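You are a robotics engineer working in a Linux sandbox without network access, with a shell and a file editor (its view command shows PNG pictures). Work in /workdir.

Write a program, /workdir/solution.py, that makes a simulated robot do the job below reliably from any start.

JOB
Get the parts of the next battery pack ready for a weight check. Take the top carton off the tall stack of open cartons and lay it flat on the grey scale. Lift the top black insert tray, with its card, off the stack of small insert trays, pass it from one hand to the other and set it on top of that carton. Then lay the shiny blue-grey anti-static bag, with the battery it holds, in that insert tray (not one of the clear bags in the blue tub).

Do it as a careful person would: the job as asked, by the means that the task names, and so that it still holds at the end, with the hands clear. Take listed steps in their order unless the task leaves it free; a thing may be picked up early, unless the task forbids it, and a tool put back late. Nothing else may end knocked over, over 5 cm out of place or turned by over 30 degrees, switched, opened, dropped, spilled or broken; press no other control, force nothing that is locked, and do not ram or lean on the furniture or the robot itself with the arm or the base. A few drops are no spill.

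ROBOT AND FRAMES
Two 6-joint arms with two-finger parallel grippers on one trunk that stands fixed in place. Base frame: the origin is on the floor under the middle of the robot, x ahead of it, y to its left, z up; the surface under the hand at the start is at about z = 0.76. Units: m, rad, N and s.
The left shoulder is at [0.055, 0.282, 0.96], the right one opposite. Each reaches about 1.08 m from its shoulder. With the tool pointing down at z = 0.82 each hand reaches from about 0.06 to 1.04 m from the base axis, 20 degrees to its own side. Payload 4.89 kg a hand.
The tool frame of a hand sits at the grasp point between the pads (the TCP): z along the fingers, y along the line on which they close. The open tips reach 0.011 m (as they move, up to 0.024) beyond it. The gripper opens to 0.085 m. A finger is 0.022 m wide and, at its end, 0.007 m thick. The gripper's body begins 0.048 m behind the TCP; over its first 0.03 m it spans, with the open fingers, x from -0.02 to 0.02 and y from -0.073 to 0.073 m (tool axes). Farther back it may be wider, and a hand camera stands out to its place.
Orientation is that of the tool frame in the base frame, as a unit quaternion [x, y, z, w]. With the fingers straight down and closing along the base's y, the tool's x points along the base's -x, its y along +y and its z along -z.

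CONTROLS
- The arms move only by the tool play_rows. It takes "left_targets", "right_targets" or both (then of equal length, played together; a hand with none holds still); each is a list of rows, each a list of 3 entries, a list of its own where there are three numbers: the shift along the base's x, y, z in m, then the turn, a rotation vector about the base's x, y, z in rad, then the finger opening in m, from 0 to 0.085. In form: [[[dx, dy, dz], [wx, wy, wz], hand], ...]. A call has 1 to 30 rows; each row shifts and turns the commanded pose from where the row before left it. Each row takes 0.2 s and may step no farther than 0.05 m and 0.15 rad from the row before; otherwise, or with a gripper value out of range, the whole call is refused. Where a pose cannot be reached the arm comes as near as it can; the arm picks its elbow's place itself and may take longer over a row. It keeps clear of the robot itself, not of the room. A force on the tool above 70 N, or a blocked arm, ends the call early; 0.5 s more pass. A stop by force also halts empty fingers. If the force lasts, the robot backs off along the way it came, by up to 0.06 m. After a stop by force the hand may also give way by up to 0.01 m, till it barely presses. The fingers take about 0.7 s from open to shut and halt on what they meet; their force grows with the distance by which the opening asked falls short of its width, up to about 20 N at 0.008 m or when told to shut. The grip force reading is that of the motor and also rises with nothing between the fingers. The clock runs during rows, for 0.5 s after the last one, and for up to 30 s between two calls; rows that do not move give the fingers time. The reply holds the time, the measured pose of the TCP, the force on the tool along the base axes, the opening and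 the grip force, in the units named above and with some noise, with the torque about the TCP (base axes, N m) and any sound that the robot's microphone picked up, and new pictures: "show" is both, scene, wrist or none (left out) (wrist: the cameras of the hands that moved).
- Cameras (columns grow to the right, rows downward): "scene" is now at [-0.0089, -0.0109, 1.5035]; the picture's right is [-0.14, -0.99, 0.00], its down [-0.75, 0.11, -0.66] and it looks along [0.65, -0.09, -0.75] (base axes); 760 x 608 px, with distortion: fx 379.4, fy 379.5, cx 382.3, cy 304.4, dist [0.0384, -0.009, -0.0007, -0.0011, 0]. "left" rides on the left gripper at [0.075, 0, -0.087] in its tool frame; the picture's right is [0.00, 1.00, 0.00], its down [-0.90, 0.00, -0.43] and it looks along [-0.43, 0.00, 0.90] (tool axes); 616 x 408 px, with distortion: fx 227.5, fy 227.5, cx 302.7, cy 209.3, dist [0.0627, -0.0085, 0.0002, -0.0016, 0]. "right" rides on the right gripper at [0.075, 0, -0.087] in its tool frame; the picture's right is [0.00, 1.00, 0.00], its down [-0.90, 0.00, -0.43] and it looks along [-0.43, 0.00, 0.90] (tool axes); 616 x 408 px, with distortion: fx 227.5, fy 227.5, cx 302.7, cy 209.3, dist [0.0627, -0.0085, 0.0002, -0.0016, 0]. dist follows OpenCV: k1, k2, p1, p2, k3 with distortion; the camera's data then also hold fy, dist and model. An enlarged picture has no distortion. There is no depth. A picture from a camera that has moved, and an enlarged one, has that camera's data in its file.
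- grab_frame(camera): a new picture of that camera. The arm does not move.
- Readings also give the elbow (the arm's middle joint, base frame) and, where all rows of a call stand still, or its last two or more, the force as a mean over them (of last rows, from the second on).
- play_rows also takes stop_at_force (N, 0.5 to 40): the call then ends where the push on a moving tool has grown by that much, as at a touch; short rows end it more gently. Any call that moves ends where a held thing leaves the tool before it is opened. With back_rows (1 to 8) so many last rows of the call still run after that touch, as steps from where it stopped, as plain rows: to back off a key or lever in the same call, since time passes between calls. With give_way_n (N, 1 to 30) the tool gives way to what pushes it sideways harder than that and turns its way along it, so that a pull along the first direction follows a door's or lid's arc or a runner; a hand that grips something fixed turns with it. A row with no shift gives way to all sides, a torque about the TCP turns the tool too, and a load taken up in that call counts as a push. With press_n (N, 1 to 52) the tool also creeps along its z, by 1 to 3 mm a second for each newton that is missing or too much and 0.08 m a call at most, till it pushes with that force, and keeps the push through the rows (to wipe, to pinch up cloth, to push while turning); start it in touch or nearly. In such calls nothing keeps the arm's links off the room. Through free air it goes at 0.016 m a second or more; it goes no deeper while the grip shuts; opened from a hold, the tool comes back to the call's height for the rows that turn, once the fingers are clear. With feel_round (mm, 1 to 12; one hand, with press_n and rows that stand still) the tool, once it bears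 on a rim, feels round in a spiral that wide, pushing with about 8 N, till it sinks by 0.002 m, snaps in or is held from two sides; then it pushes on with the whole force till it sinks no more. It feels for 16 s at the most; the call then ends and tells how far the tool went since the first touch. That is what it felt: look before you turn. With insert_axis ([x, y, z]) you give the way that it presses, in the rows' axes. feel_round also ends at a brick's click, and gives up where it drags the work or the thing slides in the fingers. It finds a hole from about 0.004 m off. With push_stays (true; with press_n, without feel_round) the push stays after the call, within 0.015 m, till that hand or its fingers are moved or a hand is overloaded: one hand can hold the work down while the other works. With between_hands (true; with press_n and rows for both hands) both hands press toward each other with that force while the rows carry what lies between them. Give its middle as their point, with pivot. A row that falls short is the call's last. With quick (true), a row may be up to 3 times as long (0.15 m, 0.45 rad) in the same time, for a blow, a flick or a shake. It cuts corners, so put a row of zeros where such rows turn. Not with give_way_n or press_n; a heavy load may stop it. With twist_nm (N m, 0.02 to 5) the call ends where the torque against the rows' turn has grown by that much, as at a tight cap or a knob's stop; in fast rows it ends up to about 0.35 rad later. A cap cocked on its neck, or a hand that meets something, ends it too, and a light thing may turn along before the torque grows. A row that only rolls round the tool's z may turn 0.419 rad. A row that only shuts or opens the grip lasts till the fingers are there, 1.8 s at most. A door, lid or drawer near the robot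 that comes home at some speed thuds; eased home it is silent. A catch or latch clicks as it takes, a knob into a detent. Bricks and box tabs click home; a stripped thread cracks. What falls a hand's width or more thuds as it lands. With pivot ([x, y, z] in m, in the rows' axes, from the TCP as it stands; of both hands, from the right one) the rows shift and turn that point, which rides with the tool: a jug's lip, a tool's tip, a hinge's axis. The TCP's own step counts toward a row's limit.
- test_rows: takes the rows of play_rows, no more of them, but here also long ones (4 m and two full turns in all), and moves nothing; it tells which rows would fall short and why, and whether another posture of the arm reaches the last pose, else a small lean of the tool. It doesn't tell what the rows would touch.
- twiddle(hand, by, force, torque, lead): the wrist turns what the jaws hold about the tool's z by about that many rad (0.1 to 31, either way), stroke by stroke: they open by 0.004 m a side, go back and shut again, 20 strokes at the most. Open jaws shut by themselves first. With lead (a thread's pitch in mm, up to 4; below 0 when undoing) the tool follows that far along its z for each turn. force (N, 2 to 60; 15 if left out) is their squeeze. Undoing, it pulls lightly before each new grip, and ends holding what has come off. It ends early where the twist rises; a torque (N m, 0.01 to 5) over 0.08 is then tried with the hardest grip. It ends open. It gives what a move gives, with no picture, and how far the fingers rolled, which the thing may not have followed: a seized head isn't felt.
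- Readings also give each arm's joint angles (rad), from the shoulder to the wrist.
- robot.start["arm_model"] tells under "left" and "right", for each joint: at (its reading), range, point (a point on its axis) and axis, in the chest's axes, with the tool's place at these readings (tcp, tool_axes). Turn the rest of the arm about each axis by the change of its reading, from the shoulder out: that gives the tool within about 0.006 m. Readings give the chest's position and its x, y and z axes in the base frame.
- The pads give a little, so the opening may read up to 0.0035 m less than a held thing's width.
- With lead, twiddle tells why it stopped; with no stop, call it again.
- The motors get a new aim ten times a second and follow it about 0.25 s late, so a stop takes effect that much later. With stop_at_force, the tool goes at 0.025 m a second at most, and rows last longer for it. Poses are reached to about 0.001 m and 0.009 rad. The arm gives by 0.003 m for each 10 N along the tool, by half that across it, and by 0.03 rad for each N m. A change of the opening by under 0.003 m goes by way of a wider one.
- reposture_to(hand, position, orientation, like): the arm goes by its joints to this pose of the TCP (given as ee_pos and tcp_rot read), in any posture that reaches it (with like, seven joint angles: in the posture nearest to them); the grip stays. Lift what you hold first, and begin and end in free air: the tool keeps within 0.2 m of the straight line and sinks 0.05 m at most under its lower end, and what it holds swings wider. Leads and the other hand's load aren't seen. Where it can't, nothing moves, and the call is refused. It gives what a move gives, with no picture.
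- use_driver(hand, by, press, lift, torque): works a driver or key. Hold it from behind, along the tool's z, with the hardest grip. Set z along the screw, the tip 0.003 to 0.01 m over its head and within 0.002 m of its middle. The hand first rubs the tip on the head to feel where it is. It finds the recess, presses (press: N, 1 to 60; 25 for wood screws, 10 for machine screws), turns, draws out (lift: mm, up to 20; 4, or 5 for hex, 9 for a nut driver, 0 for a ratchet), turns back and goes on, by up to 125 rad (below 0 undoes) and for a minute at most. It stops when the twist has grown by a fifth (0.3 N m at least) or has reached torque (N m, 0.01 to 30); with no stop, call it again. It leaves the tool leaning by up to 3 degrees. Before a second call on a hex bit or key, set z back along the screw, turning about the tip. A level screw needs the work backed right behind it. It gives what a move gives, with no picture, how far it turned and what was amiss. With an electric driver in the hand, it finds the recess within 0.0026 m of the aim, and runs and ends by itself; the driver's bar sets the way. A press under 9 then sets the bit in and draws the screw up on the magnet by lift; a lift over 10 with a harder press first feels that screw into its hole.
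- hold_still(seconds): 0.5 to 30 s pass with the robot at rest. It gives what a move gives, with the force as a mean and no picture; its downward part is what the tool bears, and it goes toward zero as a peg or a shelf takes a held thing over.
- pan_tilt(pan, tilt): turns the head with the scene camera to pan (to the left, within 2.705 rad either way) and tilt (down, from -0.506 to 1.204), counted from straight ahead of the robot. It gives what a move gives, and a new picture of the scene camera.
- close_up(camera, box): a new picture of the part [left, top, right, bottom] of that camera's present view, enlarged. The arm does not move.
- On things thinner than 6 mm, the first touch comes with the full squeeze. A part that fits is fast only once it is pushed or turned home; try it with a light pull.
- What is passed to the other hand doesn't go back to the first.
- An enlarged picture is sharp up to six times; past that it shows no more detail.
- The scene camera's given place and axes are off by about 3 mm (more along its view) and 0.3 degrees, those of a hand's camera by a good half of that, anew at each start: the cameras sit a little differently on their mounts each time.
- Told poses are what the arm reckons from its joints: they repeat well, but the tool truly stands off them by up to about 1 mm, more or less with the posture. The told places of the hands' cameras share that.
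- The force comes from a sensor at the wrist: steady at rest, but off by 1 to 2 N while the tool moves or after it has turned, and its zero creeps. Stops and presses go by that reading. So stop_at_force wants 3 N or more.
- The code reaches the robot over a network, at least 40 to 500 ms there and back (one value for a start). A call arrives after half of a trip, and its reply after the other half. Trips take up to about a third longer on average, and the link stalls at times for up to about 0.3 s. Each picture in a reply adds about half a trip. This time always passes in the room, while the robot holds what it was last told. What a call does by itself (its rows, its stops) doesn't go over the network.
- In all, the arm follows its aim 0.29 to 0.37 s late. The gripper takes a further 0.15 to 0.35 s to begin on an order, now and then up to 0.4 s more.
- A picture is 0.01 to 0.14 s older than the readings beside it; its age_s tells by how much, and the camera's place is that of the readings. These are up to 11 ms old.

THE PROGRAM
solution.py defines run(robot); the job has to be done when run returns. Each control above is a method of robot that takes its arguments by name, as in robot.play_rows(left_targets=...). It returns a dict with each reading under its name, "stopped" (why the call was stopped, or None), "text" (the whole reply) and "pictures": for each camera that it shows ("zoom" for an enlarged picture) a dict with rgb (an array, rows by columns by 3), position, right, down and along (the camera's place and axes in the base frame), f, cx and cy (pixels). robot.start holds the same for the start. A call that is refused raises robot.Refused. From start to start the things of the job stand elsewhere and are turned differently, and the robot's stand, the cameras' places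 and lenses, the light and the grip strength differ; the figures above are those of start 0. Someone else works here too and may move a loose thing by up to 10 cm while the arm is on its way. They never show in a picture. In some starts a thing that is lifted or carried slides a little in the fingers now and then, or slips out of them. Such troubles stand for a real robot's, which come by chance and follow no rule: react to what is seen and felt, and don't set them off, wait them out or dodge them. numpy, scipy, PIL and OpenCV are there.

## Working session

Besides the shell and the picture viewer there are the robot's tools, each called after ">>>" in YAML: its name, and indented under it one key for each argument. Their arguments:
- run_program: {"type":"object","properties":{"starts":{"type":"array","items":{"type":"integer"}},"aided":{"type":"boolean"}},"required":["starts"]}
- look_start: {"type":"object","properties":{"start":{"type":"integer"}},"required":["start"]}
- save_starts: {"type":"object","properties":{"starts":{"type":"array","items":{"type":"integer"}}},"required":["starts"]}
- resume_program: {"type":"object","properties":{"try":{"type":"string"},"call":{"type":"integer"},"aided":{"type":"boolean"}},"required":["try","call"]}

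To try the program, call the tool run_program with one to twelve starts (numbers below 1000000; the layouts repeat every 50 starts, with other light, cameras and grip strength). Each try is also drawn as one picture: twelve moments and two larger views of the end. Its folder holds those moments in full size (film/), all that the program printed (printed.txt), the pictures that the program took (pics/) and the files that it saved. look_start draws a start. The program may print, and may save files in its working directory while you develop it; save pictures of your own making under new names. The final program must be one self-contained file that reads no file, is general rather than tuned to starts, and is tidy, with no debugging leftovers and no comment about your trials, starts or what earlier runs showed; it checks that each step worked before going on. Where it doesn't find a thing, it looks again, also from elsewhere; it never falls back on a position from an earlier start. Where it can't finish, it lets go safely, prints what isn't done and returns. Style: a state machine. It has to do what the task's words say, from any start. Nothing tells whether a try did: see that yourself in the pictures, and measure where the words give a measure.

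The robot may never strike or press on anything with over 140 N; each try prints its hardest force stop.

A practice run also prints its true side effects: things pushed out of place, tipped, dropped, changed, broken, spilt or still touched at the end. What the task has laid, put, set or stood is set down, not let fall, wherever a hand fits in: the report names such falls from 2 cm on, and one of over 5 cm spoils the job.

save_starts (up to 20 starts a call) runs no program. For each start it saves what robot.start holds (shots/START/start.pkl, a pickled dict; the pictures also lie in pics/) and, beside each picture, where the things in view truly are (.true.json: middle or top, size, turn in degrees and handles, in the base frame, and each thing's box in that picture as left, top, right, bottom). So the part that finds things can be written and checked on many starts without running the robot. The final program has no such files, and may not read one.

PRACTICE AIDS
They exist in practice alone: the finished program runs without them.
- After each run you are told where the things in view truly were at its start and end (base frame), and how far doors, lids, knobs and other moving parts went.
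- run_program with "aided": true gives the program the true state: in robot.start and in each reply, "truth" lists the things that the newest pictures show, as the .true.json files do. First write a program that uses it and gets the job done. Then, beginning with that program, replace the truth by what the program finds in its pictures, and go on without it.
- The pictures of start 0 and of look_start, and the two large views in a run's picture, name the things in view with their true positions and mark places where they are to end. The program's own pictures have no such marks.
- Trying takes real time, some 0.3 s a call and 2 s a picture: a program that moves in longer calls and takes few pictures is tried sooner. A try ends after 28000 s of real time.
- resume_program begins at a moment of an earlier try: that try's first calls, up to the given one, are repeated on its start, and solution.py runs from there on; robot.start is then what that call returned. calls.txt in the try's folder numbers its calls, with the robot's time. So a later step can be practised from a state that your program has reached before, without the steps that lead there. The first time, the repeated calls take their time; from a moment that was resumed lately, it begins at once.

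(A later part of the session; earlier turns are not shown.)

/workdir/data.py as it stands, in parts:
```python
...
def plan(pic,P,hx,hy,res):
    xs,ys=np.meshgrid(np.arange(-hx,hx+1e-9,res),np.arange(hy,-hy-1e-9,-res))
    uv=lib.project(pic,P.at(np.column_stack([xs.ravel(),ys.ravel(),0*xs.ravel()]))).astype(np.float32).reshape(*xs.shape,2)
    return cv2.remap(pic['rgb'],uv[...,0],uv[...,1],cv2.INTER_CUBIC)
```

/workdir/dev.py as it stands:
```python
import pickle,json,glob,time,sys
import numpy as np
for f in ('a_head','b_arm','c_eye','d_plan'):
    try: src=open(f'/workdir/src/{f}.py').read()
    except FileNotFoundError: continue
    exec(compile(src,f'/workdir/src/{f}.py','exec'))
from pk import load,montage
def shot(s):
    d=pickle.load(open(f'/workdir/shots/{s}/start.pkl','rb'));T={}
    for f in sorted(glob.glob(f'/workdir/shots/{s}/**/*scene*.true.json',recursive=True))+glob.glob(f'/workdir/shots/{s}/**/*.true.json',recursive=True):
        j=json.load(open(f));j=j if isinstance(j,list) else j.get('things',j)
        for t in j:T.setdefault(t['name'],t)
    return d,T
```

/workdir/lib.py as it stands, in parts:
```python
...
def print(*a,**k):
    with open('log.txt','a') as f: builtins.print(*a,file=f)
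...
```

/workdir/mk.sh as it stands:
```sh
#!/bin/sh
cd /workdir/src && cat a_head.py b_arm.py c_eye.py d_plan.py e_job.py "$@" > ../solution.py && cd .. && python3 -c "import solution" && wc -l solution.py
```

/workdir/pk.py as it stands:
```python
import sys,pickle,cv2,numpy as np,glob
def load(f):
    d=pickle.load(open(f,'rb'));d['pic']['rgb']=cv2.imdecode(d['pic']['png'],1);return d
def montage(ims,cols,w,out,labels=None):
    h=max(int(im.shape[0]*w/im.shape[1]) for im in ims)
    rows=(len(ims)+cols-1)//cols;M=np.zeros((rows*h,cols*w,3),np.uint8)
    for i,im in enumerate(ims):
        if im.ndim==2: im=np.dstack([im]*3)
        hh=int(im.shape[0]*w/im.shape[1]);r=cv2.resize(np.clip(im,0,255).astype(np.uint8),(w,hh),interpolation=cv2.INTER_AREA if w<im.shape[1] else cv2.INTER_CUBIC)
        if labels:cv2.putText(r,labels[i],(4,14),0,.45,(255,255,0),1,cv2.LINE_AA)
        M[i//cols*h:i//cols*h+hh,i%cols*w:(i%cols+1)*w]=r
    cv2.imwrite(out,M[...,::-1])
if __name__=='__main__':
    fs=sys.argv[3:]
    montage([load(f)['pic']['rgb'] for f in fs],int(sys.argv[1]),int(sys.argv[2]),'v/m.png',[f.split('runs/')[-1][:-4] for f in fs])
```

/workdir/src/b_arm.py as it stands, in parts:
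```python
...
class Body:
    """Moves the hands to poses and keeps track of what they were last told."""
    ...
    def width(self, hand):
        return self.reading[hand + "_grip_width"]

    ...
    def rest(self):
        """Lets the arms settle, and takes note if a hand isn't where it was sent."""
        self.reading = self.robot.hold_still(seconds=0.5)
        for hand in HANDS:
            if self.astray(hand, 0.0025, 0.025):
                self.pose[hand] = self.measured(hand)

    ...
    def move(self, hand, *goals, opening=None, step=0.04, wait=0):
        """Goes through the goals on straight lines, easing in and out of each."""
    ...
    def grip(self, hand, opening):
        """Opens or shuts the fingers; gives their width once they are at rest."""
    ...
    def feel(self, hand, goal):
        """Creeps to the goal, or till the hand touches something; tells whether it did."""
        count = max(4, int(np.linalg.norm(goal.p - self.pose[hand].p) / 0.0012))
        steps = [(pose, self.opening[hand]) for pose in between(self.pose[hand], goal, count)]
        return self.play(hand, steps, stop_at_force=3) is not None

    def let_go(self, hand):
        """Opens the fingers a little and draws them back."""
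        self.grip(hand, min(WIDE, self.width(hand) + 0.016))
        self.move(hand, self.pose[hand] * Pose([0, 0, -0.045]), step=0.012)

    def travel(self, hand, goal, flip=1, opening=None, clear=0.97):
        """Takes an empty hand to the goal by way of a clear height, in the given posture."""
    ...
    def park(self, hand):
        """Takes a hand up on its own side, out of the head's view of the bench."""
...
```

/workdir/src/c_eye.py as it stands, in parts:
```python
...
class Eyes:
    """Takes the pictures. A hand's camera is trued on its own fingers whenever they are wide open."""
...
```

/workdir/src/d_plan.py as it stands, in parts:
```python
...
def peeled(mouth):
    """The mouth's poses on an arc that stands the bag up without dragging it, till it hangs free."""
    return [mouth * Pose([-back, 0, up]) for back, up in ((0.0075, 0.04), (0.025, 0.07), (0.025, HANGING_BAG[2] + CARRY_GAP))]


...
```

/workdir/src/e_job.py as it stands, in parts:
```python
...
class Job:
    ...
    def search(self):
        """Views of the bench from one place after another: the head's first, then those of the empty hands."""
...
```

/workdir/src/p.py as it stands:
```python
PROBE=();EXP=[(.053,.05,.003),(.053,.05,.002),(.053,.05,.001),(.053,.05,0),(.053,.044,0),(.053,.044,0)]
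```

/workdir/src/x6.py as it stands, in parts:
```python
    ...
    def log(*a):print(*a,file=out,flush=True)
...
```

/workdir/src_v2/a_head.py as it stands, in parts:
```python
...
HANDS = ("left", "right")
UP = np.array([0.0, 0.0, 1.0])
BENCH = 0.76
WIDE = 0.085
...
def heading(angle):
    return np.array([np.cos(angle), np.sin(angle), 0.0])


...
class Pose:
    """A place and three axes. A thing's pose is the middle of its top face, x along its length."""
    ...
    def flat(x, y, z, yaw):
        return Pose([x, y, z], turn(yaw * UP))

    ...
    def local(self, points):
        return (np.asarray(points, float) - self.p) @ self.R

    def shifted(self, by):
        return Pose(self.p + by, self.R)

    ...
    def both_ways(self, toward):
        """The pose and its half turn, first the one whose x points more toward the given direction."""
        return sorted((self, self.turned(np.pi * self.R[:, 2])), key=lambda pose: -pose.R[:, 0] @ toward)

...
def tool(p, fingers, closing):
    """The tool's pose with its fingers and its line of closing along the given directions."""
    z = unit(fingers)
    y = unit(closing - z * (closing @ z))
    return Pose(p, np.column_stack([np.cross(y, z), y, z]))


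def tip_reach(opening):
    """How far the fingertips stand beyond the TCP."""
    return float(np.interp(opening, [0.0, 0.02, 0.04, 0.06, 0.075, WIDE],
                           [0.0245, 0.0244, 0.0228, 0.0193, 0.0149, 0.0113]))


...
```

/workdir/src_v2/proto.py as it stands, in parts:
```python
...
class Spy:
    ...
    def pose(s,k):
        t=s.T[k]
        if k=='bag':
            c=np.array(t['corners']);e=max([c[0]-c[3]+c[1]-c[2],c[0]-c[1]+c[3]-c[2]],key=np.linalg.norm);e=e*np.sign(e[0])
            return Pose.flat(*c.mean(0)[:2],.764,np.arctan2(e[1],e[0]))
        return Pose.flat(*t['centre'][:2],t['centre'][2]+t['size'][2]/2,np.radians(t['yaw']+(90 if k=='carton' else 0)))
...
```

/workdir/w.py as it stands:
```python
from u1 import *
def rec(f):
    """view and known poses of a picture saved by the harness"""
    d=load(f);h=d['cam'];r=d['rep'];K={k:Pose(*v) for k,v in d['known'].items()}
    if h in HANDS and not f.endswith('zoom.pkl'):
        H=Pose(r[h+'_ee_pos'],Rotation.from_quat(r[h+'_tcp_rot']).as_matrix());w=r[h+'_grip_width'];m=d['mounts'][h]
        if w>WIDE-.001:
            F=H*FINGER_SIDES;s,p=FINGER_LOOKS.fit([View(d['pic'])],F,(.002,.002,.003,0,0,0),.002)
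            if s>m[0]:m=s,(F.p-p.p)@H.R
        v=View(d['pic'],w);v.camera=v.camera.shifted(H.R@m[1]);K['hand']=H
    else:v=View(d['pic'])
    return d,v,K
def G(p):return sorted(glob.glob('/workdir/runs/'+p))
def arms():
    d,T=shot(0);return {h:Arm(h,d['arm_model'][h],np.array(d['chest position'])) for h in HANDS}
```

View /workdir/v/m.png

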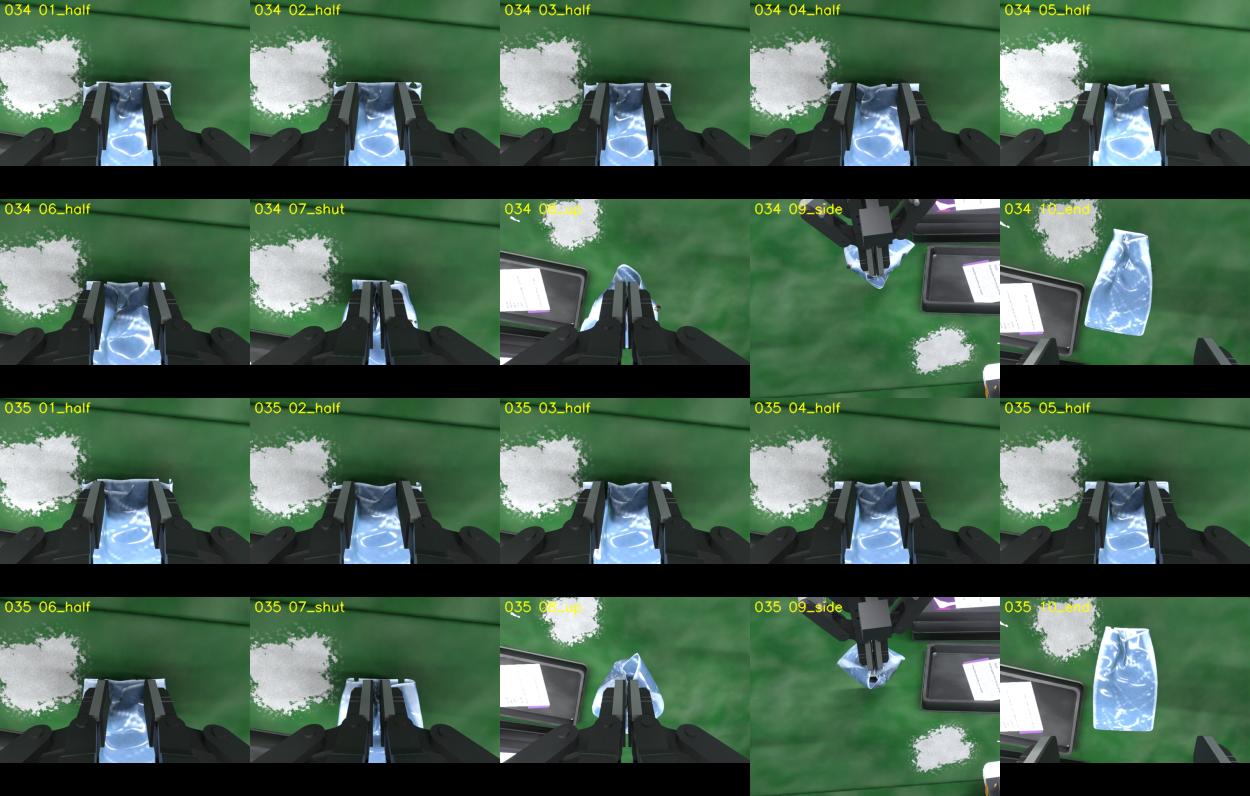

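```bash
cd /workdir && python3 - <<'E'
from w import *
import re
for t in G('02[125]_*')+G('030*'):
    L=open(t+'/log.txt').read()
    if '== take_bag' not in L:continue
    s=int(t.split('start')[1])%50;T=shot(s)[1];c=np.array(T['front filled anti-static bag']['corners']);x=c[2:].mean(0)-c[:2].mean(0)
    g=Pose.flat(*c[2:].mean(0),np.arctan2(x[1],x[0]))
    part=L.split('== take_bag',1)[1].split('== lay_bag')[0].split('\n');out=[]
    for i,l in enumerate(part):
        if 'STOP' in l:
            n=[m for m in part[i+1:] if re.match(r'\d',m)][0]
            p=g.local(eval(re.search(r'\[.*?\]',l)[0]));q=g.local(eval(re.search(r'\[.*?\]',n)[0]))
            out.append('%s -> %s w %s'%((p[:2]*1000).round(1),(q[:2]*1000).round(1),n.split(' w ')[1][:6]))
    print(t[14:],*out,sep=' | ')
ims=[]
for t in ('030_start27','022_start56','022_start29','025_start50'):
    a=G(t+'/*lay_bag*.pkl')[0];b=G(t+'/*check_bag*.pkl')[0]
    ims.append(load(a)['pic']['rgb'][170:310,235:375])
    d,v,K=rec(b);tr=K['tray'].both_ways(K['hand'].R[:,0])[0]
    ims.append(np.rot90(plan(d['pic'],(tr*Pose([.03,0,-.003])),.045,.045,.0003)))
montage(ims,4,320,'v/m.png')
E
```

```text
021_start0 | [-8.9 -0.3] -> [-9.9  0.3] w 0.0028
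021_start1 | [-8.3 -0.1] -> [-9.2  0.7] w 0.0028
021_start2 | [-7.7 -2. ] -> [-8.7 -2. ] w 0.0042
021_start3 | [-8.2 -3.8] -> [-9.6 -2.6] w 0.0044
021_start4 | [-9.2 -2.3] -> [-9.9 -1.1] w 0.0024
021_start5 | [-8.8 -2.8] -> [-9.6 -2.6] w 0.0024
021_start6 | [-6.4 -1. ] -> [-7.7 -1.2] w 0.0021
021_start7 | [-9.2 -1.7] -> [-10.4  -0.1] w 0.0036
021_start8 | [-8.1  3.1] -> [-8.9  3.9] w 0.0016
022_start10 | [-6.  -2.7] -> [-6.4 -2.8] w 0.0011
022_start11 | [-6.1 -2.2] -> [-6.8 -2.4] w 0.0012
022_start16 | [-9.   1.2] -> [-10.2   1.8] w 0.0039
022_start21 | [-10.8   1.2] -> [-11.7   1.4] w 0.0032
022_start22 | [-9.1 -1.5] -> [-10.3  -0.3] w 0.0048
022_start26 | [-5.3  1.1] -> [-6.5  0.5] w 0.0041
022_start29 | [-10.6  -1.1] -> [-11.4  -0.2] w 0.0013
022_start56 | [-9.5 -2.8] -> [-10.6  -1.9] w 0.0064
022_start58 | [-5.9  1. ] -> [-6.5  0.9] w 0.0037
025_start20 | [-9.3  0.6] -> [-10.8   1.1] w 0.0053
025_start50 | [-8.8  0.6] -> [-10.5   1. ] w 0.0036
025_start51 | [-7.7 -1.1] -> [-8.9 -0.3] w 0.002 
025_start52 | [-9.2  1.2] -> [-10.1   1.9] w 0.0015
025_start53 | [-8.3 -2.8] -> [-9.2 -2.4] w 0.0015
025_start54 | [-7.2 -0.2] -> [-7.8 -0.1] w 0.0016
025_start55 | [-9.   0.8] -> [-9.5  1.6] w 0.0039
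025_start57 | [-8.1 -2.1] -> [-9.2 -0.7] w 0.0031 | [-1.5 -0.7] -> [-2.4 -0.3] w 0.0017 | [-2.4 -0.3] -> [-2.4 -0.3] w 0.0017
030_start17 | [-10.7   1.2] -> [-10.2   1.7] w 0.0032
030_start18 | [-8.7 -1.3] -> [-8.2 -1.4] w 0.0  | [-7.4 -0. ] -> [-8.5 -0.6] w 0.0029
030_start19 | [-8.  -0.2] -> [-8.3  0.3] w 0.0017
030_start23 | [-8.8 -0.7] -> [-9. -1.] w 0.0  | [-11.7  -0.3] -> [-12.2   0.2] w 0.0025
030_start24 | [-6.5  1. ] -> [-6.5  0.9] w 0.0  | [-6.8  5. ] -> [-7.2  4.9] w 0.002 
030_start25 | [-8.6 -0.6] -> [-8.7 -0.3] w 0.0011
030_start27 | [-8.3 -0.3] -> [-8.  -0.9] w 0.0015
030_start62 | [-8.9 -0.3] -> [-8.5 -0.2] w 0.0  | [-9.1  3.7] -> [-9.7  3.4] w 0.0016
030_start63 | [-9.2 -1.3] -> [-9.2 -0.7] w 0.0016
030_start64 | [-9.6 -0.6] -> [-9.8 -0.1] w 0.0024
030_start65 | [-8.5 -0.4] -> [-8.8  0. ] w 0.0015
030_start78 | [-7.9  1.3] -> [-7.6  1.1] w 0.0  | [-9.7  1.5] -> [-10.2   2.2] w 0.0017
```

View /workdir/v/m.png

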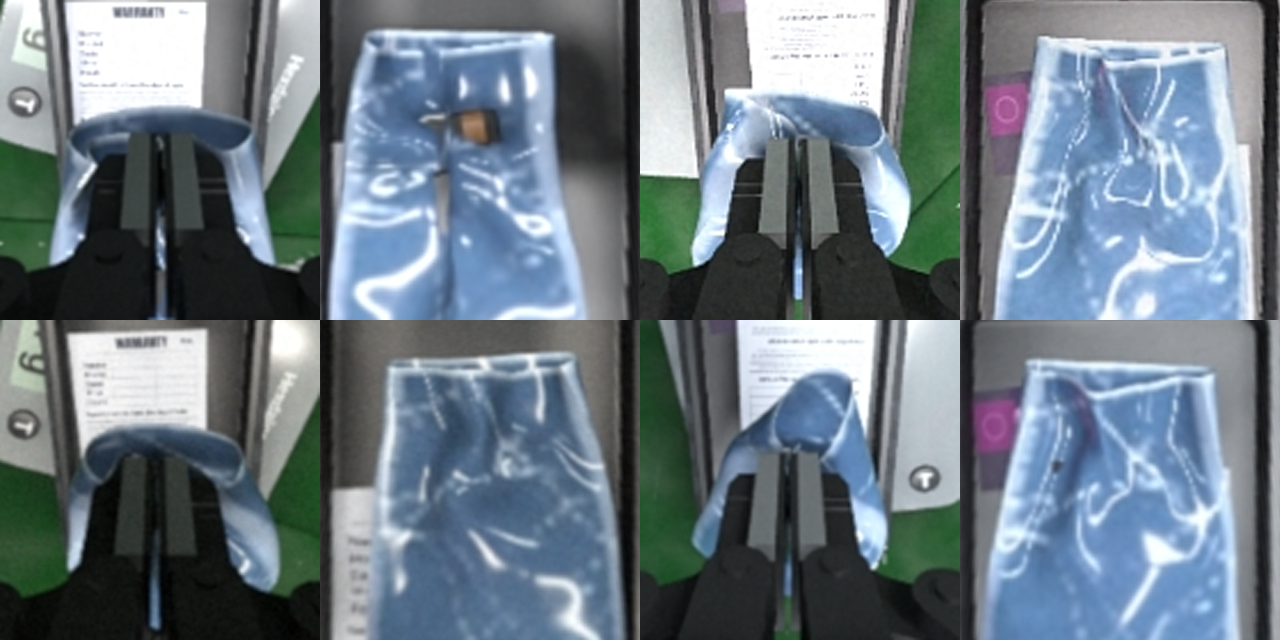

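```bash
cd /workdir && sed -n '/== find_bag/,$p' runs/030_start64/log.txt | grep -v -E 'FINGER' | cut -c1-90 | tail -n +84 | head -32; ls runs/030_start64/*.pkl | tail -22 | xargs -n1 basename | tr '\n' ' '; python3 - <<'E'
from w import *
ims=[];lab=[]
for f in G('030_start64/29*')+G('030_start64/4[3-9]*t.pkl')[:4]+G('030_start64/*t.pkl')[-1:]:
    d=load(f);K={k:Pose(*v) for k,v in d['known'].items()}
    ims.append(plan(d['pic'],K['tray'].shifted(-.005*UP),.11,.07,.0005));lab.append(f[26:])
montage(ims,3,420,'v/m.png',lab)
E
```

```text
   pic 43 right
      mouth (0.4968 -0.2072 0.8021 y125.7 t0.0)
== take_bag call 185
186 357.5 r [0.5509, -0.2799, 0.8537] F [0.7, -1.7, 0.4] w 0.0 
187 362.6 r [0.5506, -0.2799, 0.8308] F [-1.0, -0.1, 0.3] w 0.0 STOP stopped in row 22 (ri
   ASTRAY right [0.0014 0.0004 0.0083] [-0.0062  0.001   0.0036]
189 366.1 r [0.5745, -0.2887, 0.8304] F [-1.4, 0.0, 6.6] w 0.0 
190 369.4 r [0.5745, -0.2887, 0.8307] F [-0.4, -0.1, 0.8] w 0.0155 
191 371.4 r [0.5743, -0.2888, 0.873] F [-0.5, -0.2, -0.5] w 0.016 
== find_bag call 191
192 376.0 r [0.4998, -0.4205, 1.4704] F [-2.0, 1.4, -0.9] w 0.0853 
   pic 44 scene
      mouth (0.5297 -0.2112 0.7984 y125.7 t0.0)
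194 383.4 r [0.5627, -0.2569, 0.8915] F [-1.4, 5.0, 0.0] w 0.0853 
   pic 45 right
      mouth (0.5226 -0.2165 0.8021 y127.5 t0.0)
== take_bag call 196
197 390.7 r [0.5223, -0.216, 0.8541] F [-0.5, -0.2, -0.1] w 0.0853 
   pic 46 right
      mouth None
SETBACK Setback the bag has been moved
== recover call 199
201 394.6 r [0.5224, -0.216, 0.8542] F [-0.8, -0.4, 0.3] w 0.0853 
202 396.6 r [0.5231, -0.2158, 0.8996] F [-1.1, -0.7, -1.0] w 0.0853 
== find_bag call 202
203 401.2 r [0.5008, -0.4197, 1.4715] F [-2.2, 0.9, -1.3] w 0.0853 
   pic 47 scene
      mouth (0.5298 -0.2112 0.7984 y125.7 t0.0)
205 408.3 r [0.5633, -0.256, 0.8931] F [-2.4, 5.1, 0.0] w 0.0853 
   pic 48 right
      mouth (0.5224 -0.2167 0.8021 y128.1 t0.0)
== take_bag call 207
37_find_bag_right.pkl 38_find_bag_left.pkl 39_find_bag_right.pkl 40_find_bag_right.pkl 41_find_bag_left.pkl 42_find_bag_left.pkl 43_find_bag_right.pkl 44_find_bag_scene.pkl 45_find_bag_right.pkl 46_take_bag_right.pkl 47_find_bag_scene.pkl 48_find_bag_right.pkl 49_take_bag_right.pkl 50_find_bag_scene.pkl 51_find_bag_right.pkl 52_take_bag_right.pkl 53_find_bag_scene.pkl 54_find_bag_right.pkl 55_take_bag_right.pkl 56_find_bag_scene.pkl 57_find_bag_right.pkl 58_take_bag_right.pkl 
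```

View /workdir/v/m.png

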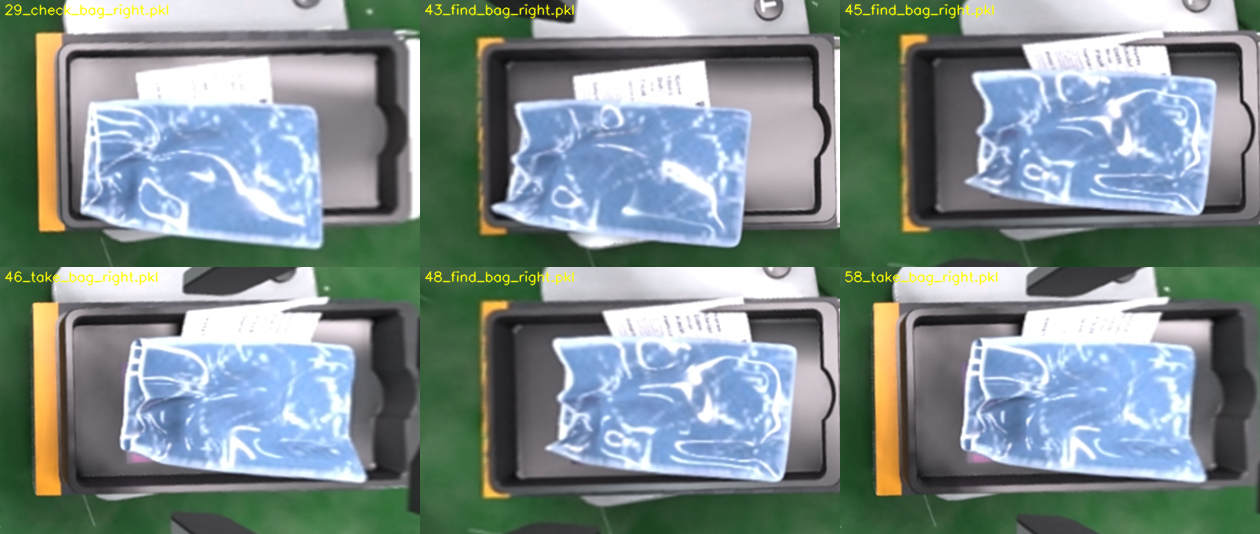

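```bash
cd /workdir && python3 - <<'E'
from w import *
import re
for t in G('02[125]_*')+G('030*'):
    L=open(t+'/log.txt').read()
    if '== check_bag' not in L:continue
    P=lambda s:list(map(float,re.search(r'\(([-\d.]+) ([-\d.]+) ([-\d.]+) y([-\d.]+)',s).groups()))
    a=P(L.split('== check_tray')[-1].split('find TRAYS')[1]);d=load(G(t[14:]+'/*check_bag*.pkl')[0]);b=Pose(*d['known']['tray'])
    print(t[14:],(Pose.flat(*a[:3],np.radians(a[3])).local(b.p)*1000).round()[:2],end='; ')
E
cat > src/x7.py <<'E'

def run(robot):
    b=Body(robot)
    print([(t['name'],t['centre'],t.get('top_z')) for t in robot.start['truth'] if 'bag' in t['name']])
    for h in HANDS:b.park(h)
    robot.pan_tilt(pan=2.5,tilt=-.4)
E
./mk.sh x7.py
```

```text
021_start0 [-10.   0.]; 021_start1 [-5. -2.]; 021_start2 [-8.  0.]; 021_start3 [ 4. -0.]; 021_start4 [ 7. -0.]; 021_start5 [-7. -0.]; 021_start6 [4. 3.]; 021_start7 [ 7. -1.]; 021_start8 [3. 1.]; 022_start10 [-8. -0.]; 022_start11 [ 4. -2.]; 022_start16 [5. 0.]; 022_start21 [4. 1.]; 022_start22 [-5.  2.]; 022_start26 [-3. -2.]; 022_start29 [4. 0.]; 022_start56 [ 6. -1.]; 022_start58 [6. 0.]; 025_start20 [-3.  1.]; 025_start50 [-6.  0.]; 025_start52 [0. 0.]; 025_start53 [-6.  0.]; 025_start54 [5. 0.]; 025_start55 [-0.  1.]; 025_start57 [5. 0.]; 030_start17 [-6. -2.]; 030_start18 [-6.  0.]; 030_start19 [8. 0.]; 030_start23 [ 4. -0.]; 030_start24 [-5. -3.]; 030_start25 [-6. -1.]; 030_start27 [ 4. -1.]; 030_start62 [-3.  1.]; 030_start63 [-5.  1.]; 030_start64 [-11.  -1.]; 030_start65 [ 7. -1.]; 030_start78 [7. 0.]; 1453 solution.py
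```

>>> resume_program:
  try: "030_start64"
  call: 194
  aided: true

```text
start 64: the program ran to its end; ended at 319 s after 6 calls; force stops 0; side effects: insert tray was let fall 2 cm into its place; picture: runs/036_start64/film.png
truly, at the start (base frame, m): battery carton middle [0.81, 0.252, 0.954], turned -90.0 degrees; check scale middle [0.571, -0.236, 0.769], turned 49.0 degrees; insert tray middle [0.927, -0.157, 0.807], turned -94.0 degrees; front filled anti-static bag middle [0.766, -0.019, 0.764]; insert top [0.927, -0.155, 0.803], turned -94.0 degrees; check scale tare button middle [0.652, -0.237, 0.779], slid to -0.0 (shut 0.0, open 0.002); battery carton middle [0.84, 0.275, 0.934], turned -88.0 degrees; battery carton middle [0.835, 0.259, 0.913], turned -90.0 degrees
truly, at the end (base frame, m): battery carton middle [0.549, -0.244, 0.788], turned -139.0 degrees; check scale middle [0.571, -0.236, 0.769], turned 49.0 degrees; insert tray middle [0.548, -0.244, 0.805], turned -107.0 degrees; front filled anti-static bag middle [0.766, -0.019, 0.764]; insert top [0.549, -0.242, 0.801], turned -107.0 degrees
truly, parts that move: check scale tare button slides from 0 (shut) to 2 (open) mm: -0 at the start, -0 to -0 on the way, -0 at the end; tuck tongue turns from -20 (shut) to 90 (open) degrees: 75.4 at the start, 75.4 to 75.4 on the way, 75.4 at the end; tuck tongue turns from -20 (shut) to 90 (open) degrees: 78.8 at the start, 78.8 to 78.8 on the way, 78.8 at the end; tuck tongue turns from -20 (shut) to 90 (open) degrees: 75.4 at the start, 75.4 to 75.4 on the way, 75.4 at the end; tuck tongue turns from -20 (shut) to 90 (open) degrees: 75.4 at the start, 75.4 to 75.4 on the way, 75.4 at the end; tuck tongue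 turns from -20 (shut) to 90 (open) degrees: 75.4 at the start, 75.4 to 75.4 on the way, 75.4 at the end
[('front filled anti-static bag', [0.766, -0.019, 0.764], 0.77)]
```

```bash
cd /workdir && cat > src/x8.py <<'E'

def run(robot):
    key=np.array([*robot.start['left_ee_pos'],*robot.start['right_ee_pos']]);spot,w,w2,lift,after=min(TAB,key=lambda e:np.linalg.norm(e[0]-key))[1]
    b=Body(robot);e=Eyes(b);H='right';out=open('log.txt','w');n=[0];print(spot,w,w2,lift,after)
    def log(*a):print(*a,file=out,flush=True,end=' ')
    def bag(rep):
        t=[t for t in rep['truth'] if 'static' in t['name']][0];c=np.array(t['corners']);c=c[np.argsort(c[:,0])]
        x=c[:2].mean(0)-c[2:].mean(0)
        return Pose.flat(*c[:2].mean(0)[:2],BENCH,np.arctan2(x[1],x[0])),t
    def pic(tag,dv=0):
        b.rest();rep=robot.close_up(camera=H,box=[213,134+dv,393,314+dv]);n[0]+=1
        cv2.imwrite('%02d_%s.png'%(n[0],tag),rep['pictures']['zoom']['rgb'][...,::-1]);return rep
    for h in HANDS:b.park(h)
    g,t=bag(robot.pan_tilt(pan=-.1,tilt=.85));grip=tool(tip_reach(0.)*UP,-UP,heading(-np.pi/2))
    rnd=np.random.default_rng(int(key[0]*1e4));m=g*Pose([-spot+rnd.normal()*.0012,rnd.normal()*.0015,0]);G=m*grip
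    b.travel(H,G.shifted(.015*UP),opening=w,clear=.9);b.rest();b.feel(H,G.shifted(-.008*UP))
    if w2:
        b.grip(H,w2);log('F',b.reading[H+'_wrist_force'][2]);b.move(H,b.pose[H].shifted(lift*UP))
    log('w',b.grip(H,0.),'F',b.reading[H+'_wrist_force'][2])
    b.move(H,G.shifted(.012*UP),step=.006);b.move(H,*(p*grip for p in peeled(m)),step=.012)
    s=m.shifted([-.08,.16,.004])
    b.move(H,peeled(s)[-1]*grip,step=.018);pic('up');log('w',b.width(H))
    b.move(H,*(p*grip for p in peeled(s)[::-1]+[s]),step=.012);b.grip(H,.04);b.move(H,(s*grip).shifted(.05*UP),step=.012)
    V=(s*Pose([-.06,0,.13])*grip);b.move(H,V,opening=WIDE);q,t=bag(pic('end',-30))
    c=s.local(np.array(t['corners']));log('mid',(s.local(t['centre'])[:2]*1000).round(),'y',(c[:,1].min()*1000).round(),(c[:,1].max()*1000).round(),'top',t['top_z'])
    if after is not None:
        P=Pose.flat(*t['centre'][:2],BENCH,s.yaw)*Pose([-.03,0,0])*grip
        b.move(H,P.shifted(.03*UP),opening=0.);b.grip(H,0.);b.feel(H,P.shifted(-.004*UP));P=b.pose[H].shifted(-.0025*UP)
        b.move(H,P,P.shifted(s.R@after),step=.006);log('press',b.reading[H+'_wrist_force']);b.let_go(H);b.move(H,V,opening=WIDE);pic('after',-30)
    for h in HANDS:b.park(h)
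    robot.pan_tilt(pan=2.5,tilt=-.4)
E
cat > xt.py <<'E'
import sys
from dev import *
plan=eval(sys.argv[1]);tab=[(list(map(float,[*shot(s)[0]['left_ee_pos'],*shot(s)[0]['right_ee_pos']])),v) for s,v in plan.items()]
open('src/p.py','w').write('\nTAB=%r\n'%tab);print(list(plan))
E
cat > xv.py <<'E'
import sys,glob,cv2
from pk import montage
ds=[d for p in sys.argv[2:] for d in sorted(glob.glob(f'runs/{p}*'),key=lambda d:int(d.split('start')[1]))]
fs=[f for d in ds for f in sorted(glob.glob(d+'/[0-9][0-9]_*.png'))]
montage([cv2.imread(f)[...,::-1] for f in fs],int(sys.argv[1]),160,'v/m.png',[f.split('start')[1][:-4] for f in fs])
for d in ds:print(d[5:],open(d+'/printed.txt').read().strip()[:60],'|',open(d+'/log.txt').read())
E
python3 xt.py "{s:(.007,.05,.026,.003,[None,(0,0,0),(-.02,.015,0)][i%3]) for i,s in enumerate([13,14,25,28,27,16,11,20,22,29,21,26])}" && ./mk.sh p.py x8.py
```

```text
[13, 14, 25, 28, 27, 16, 11, 20, 22, 29, 21, 26]
1480 solution.py
```

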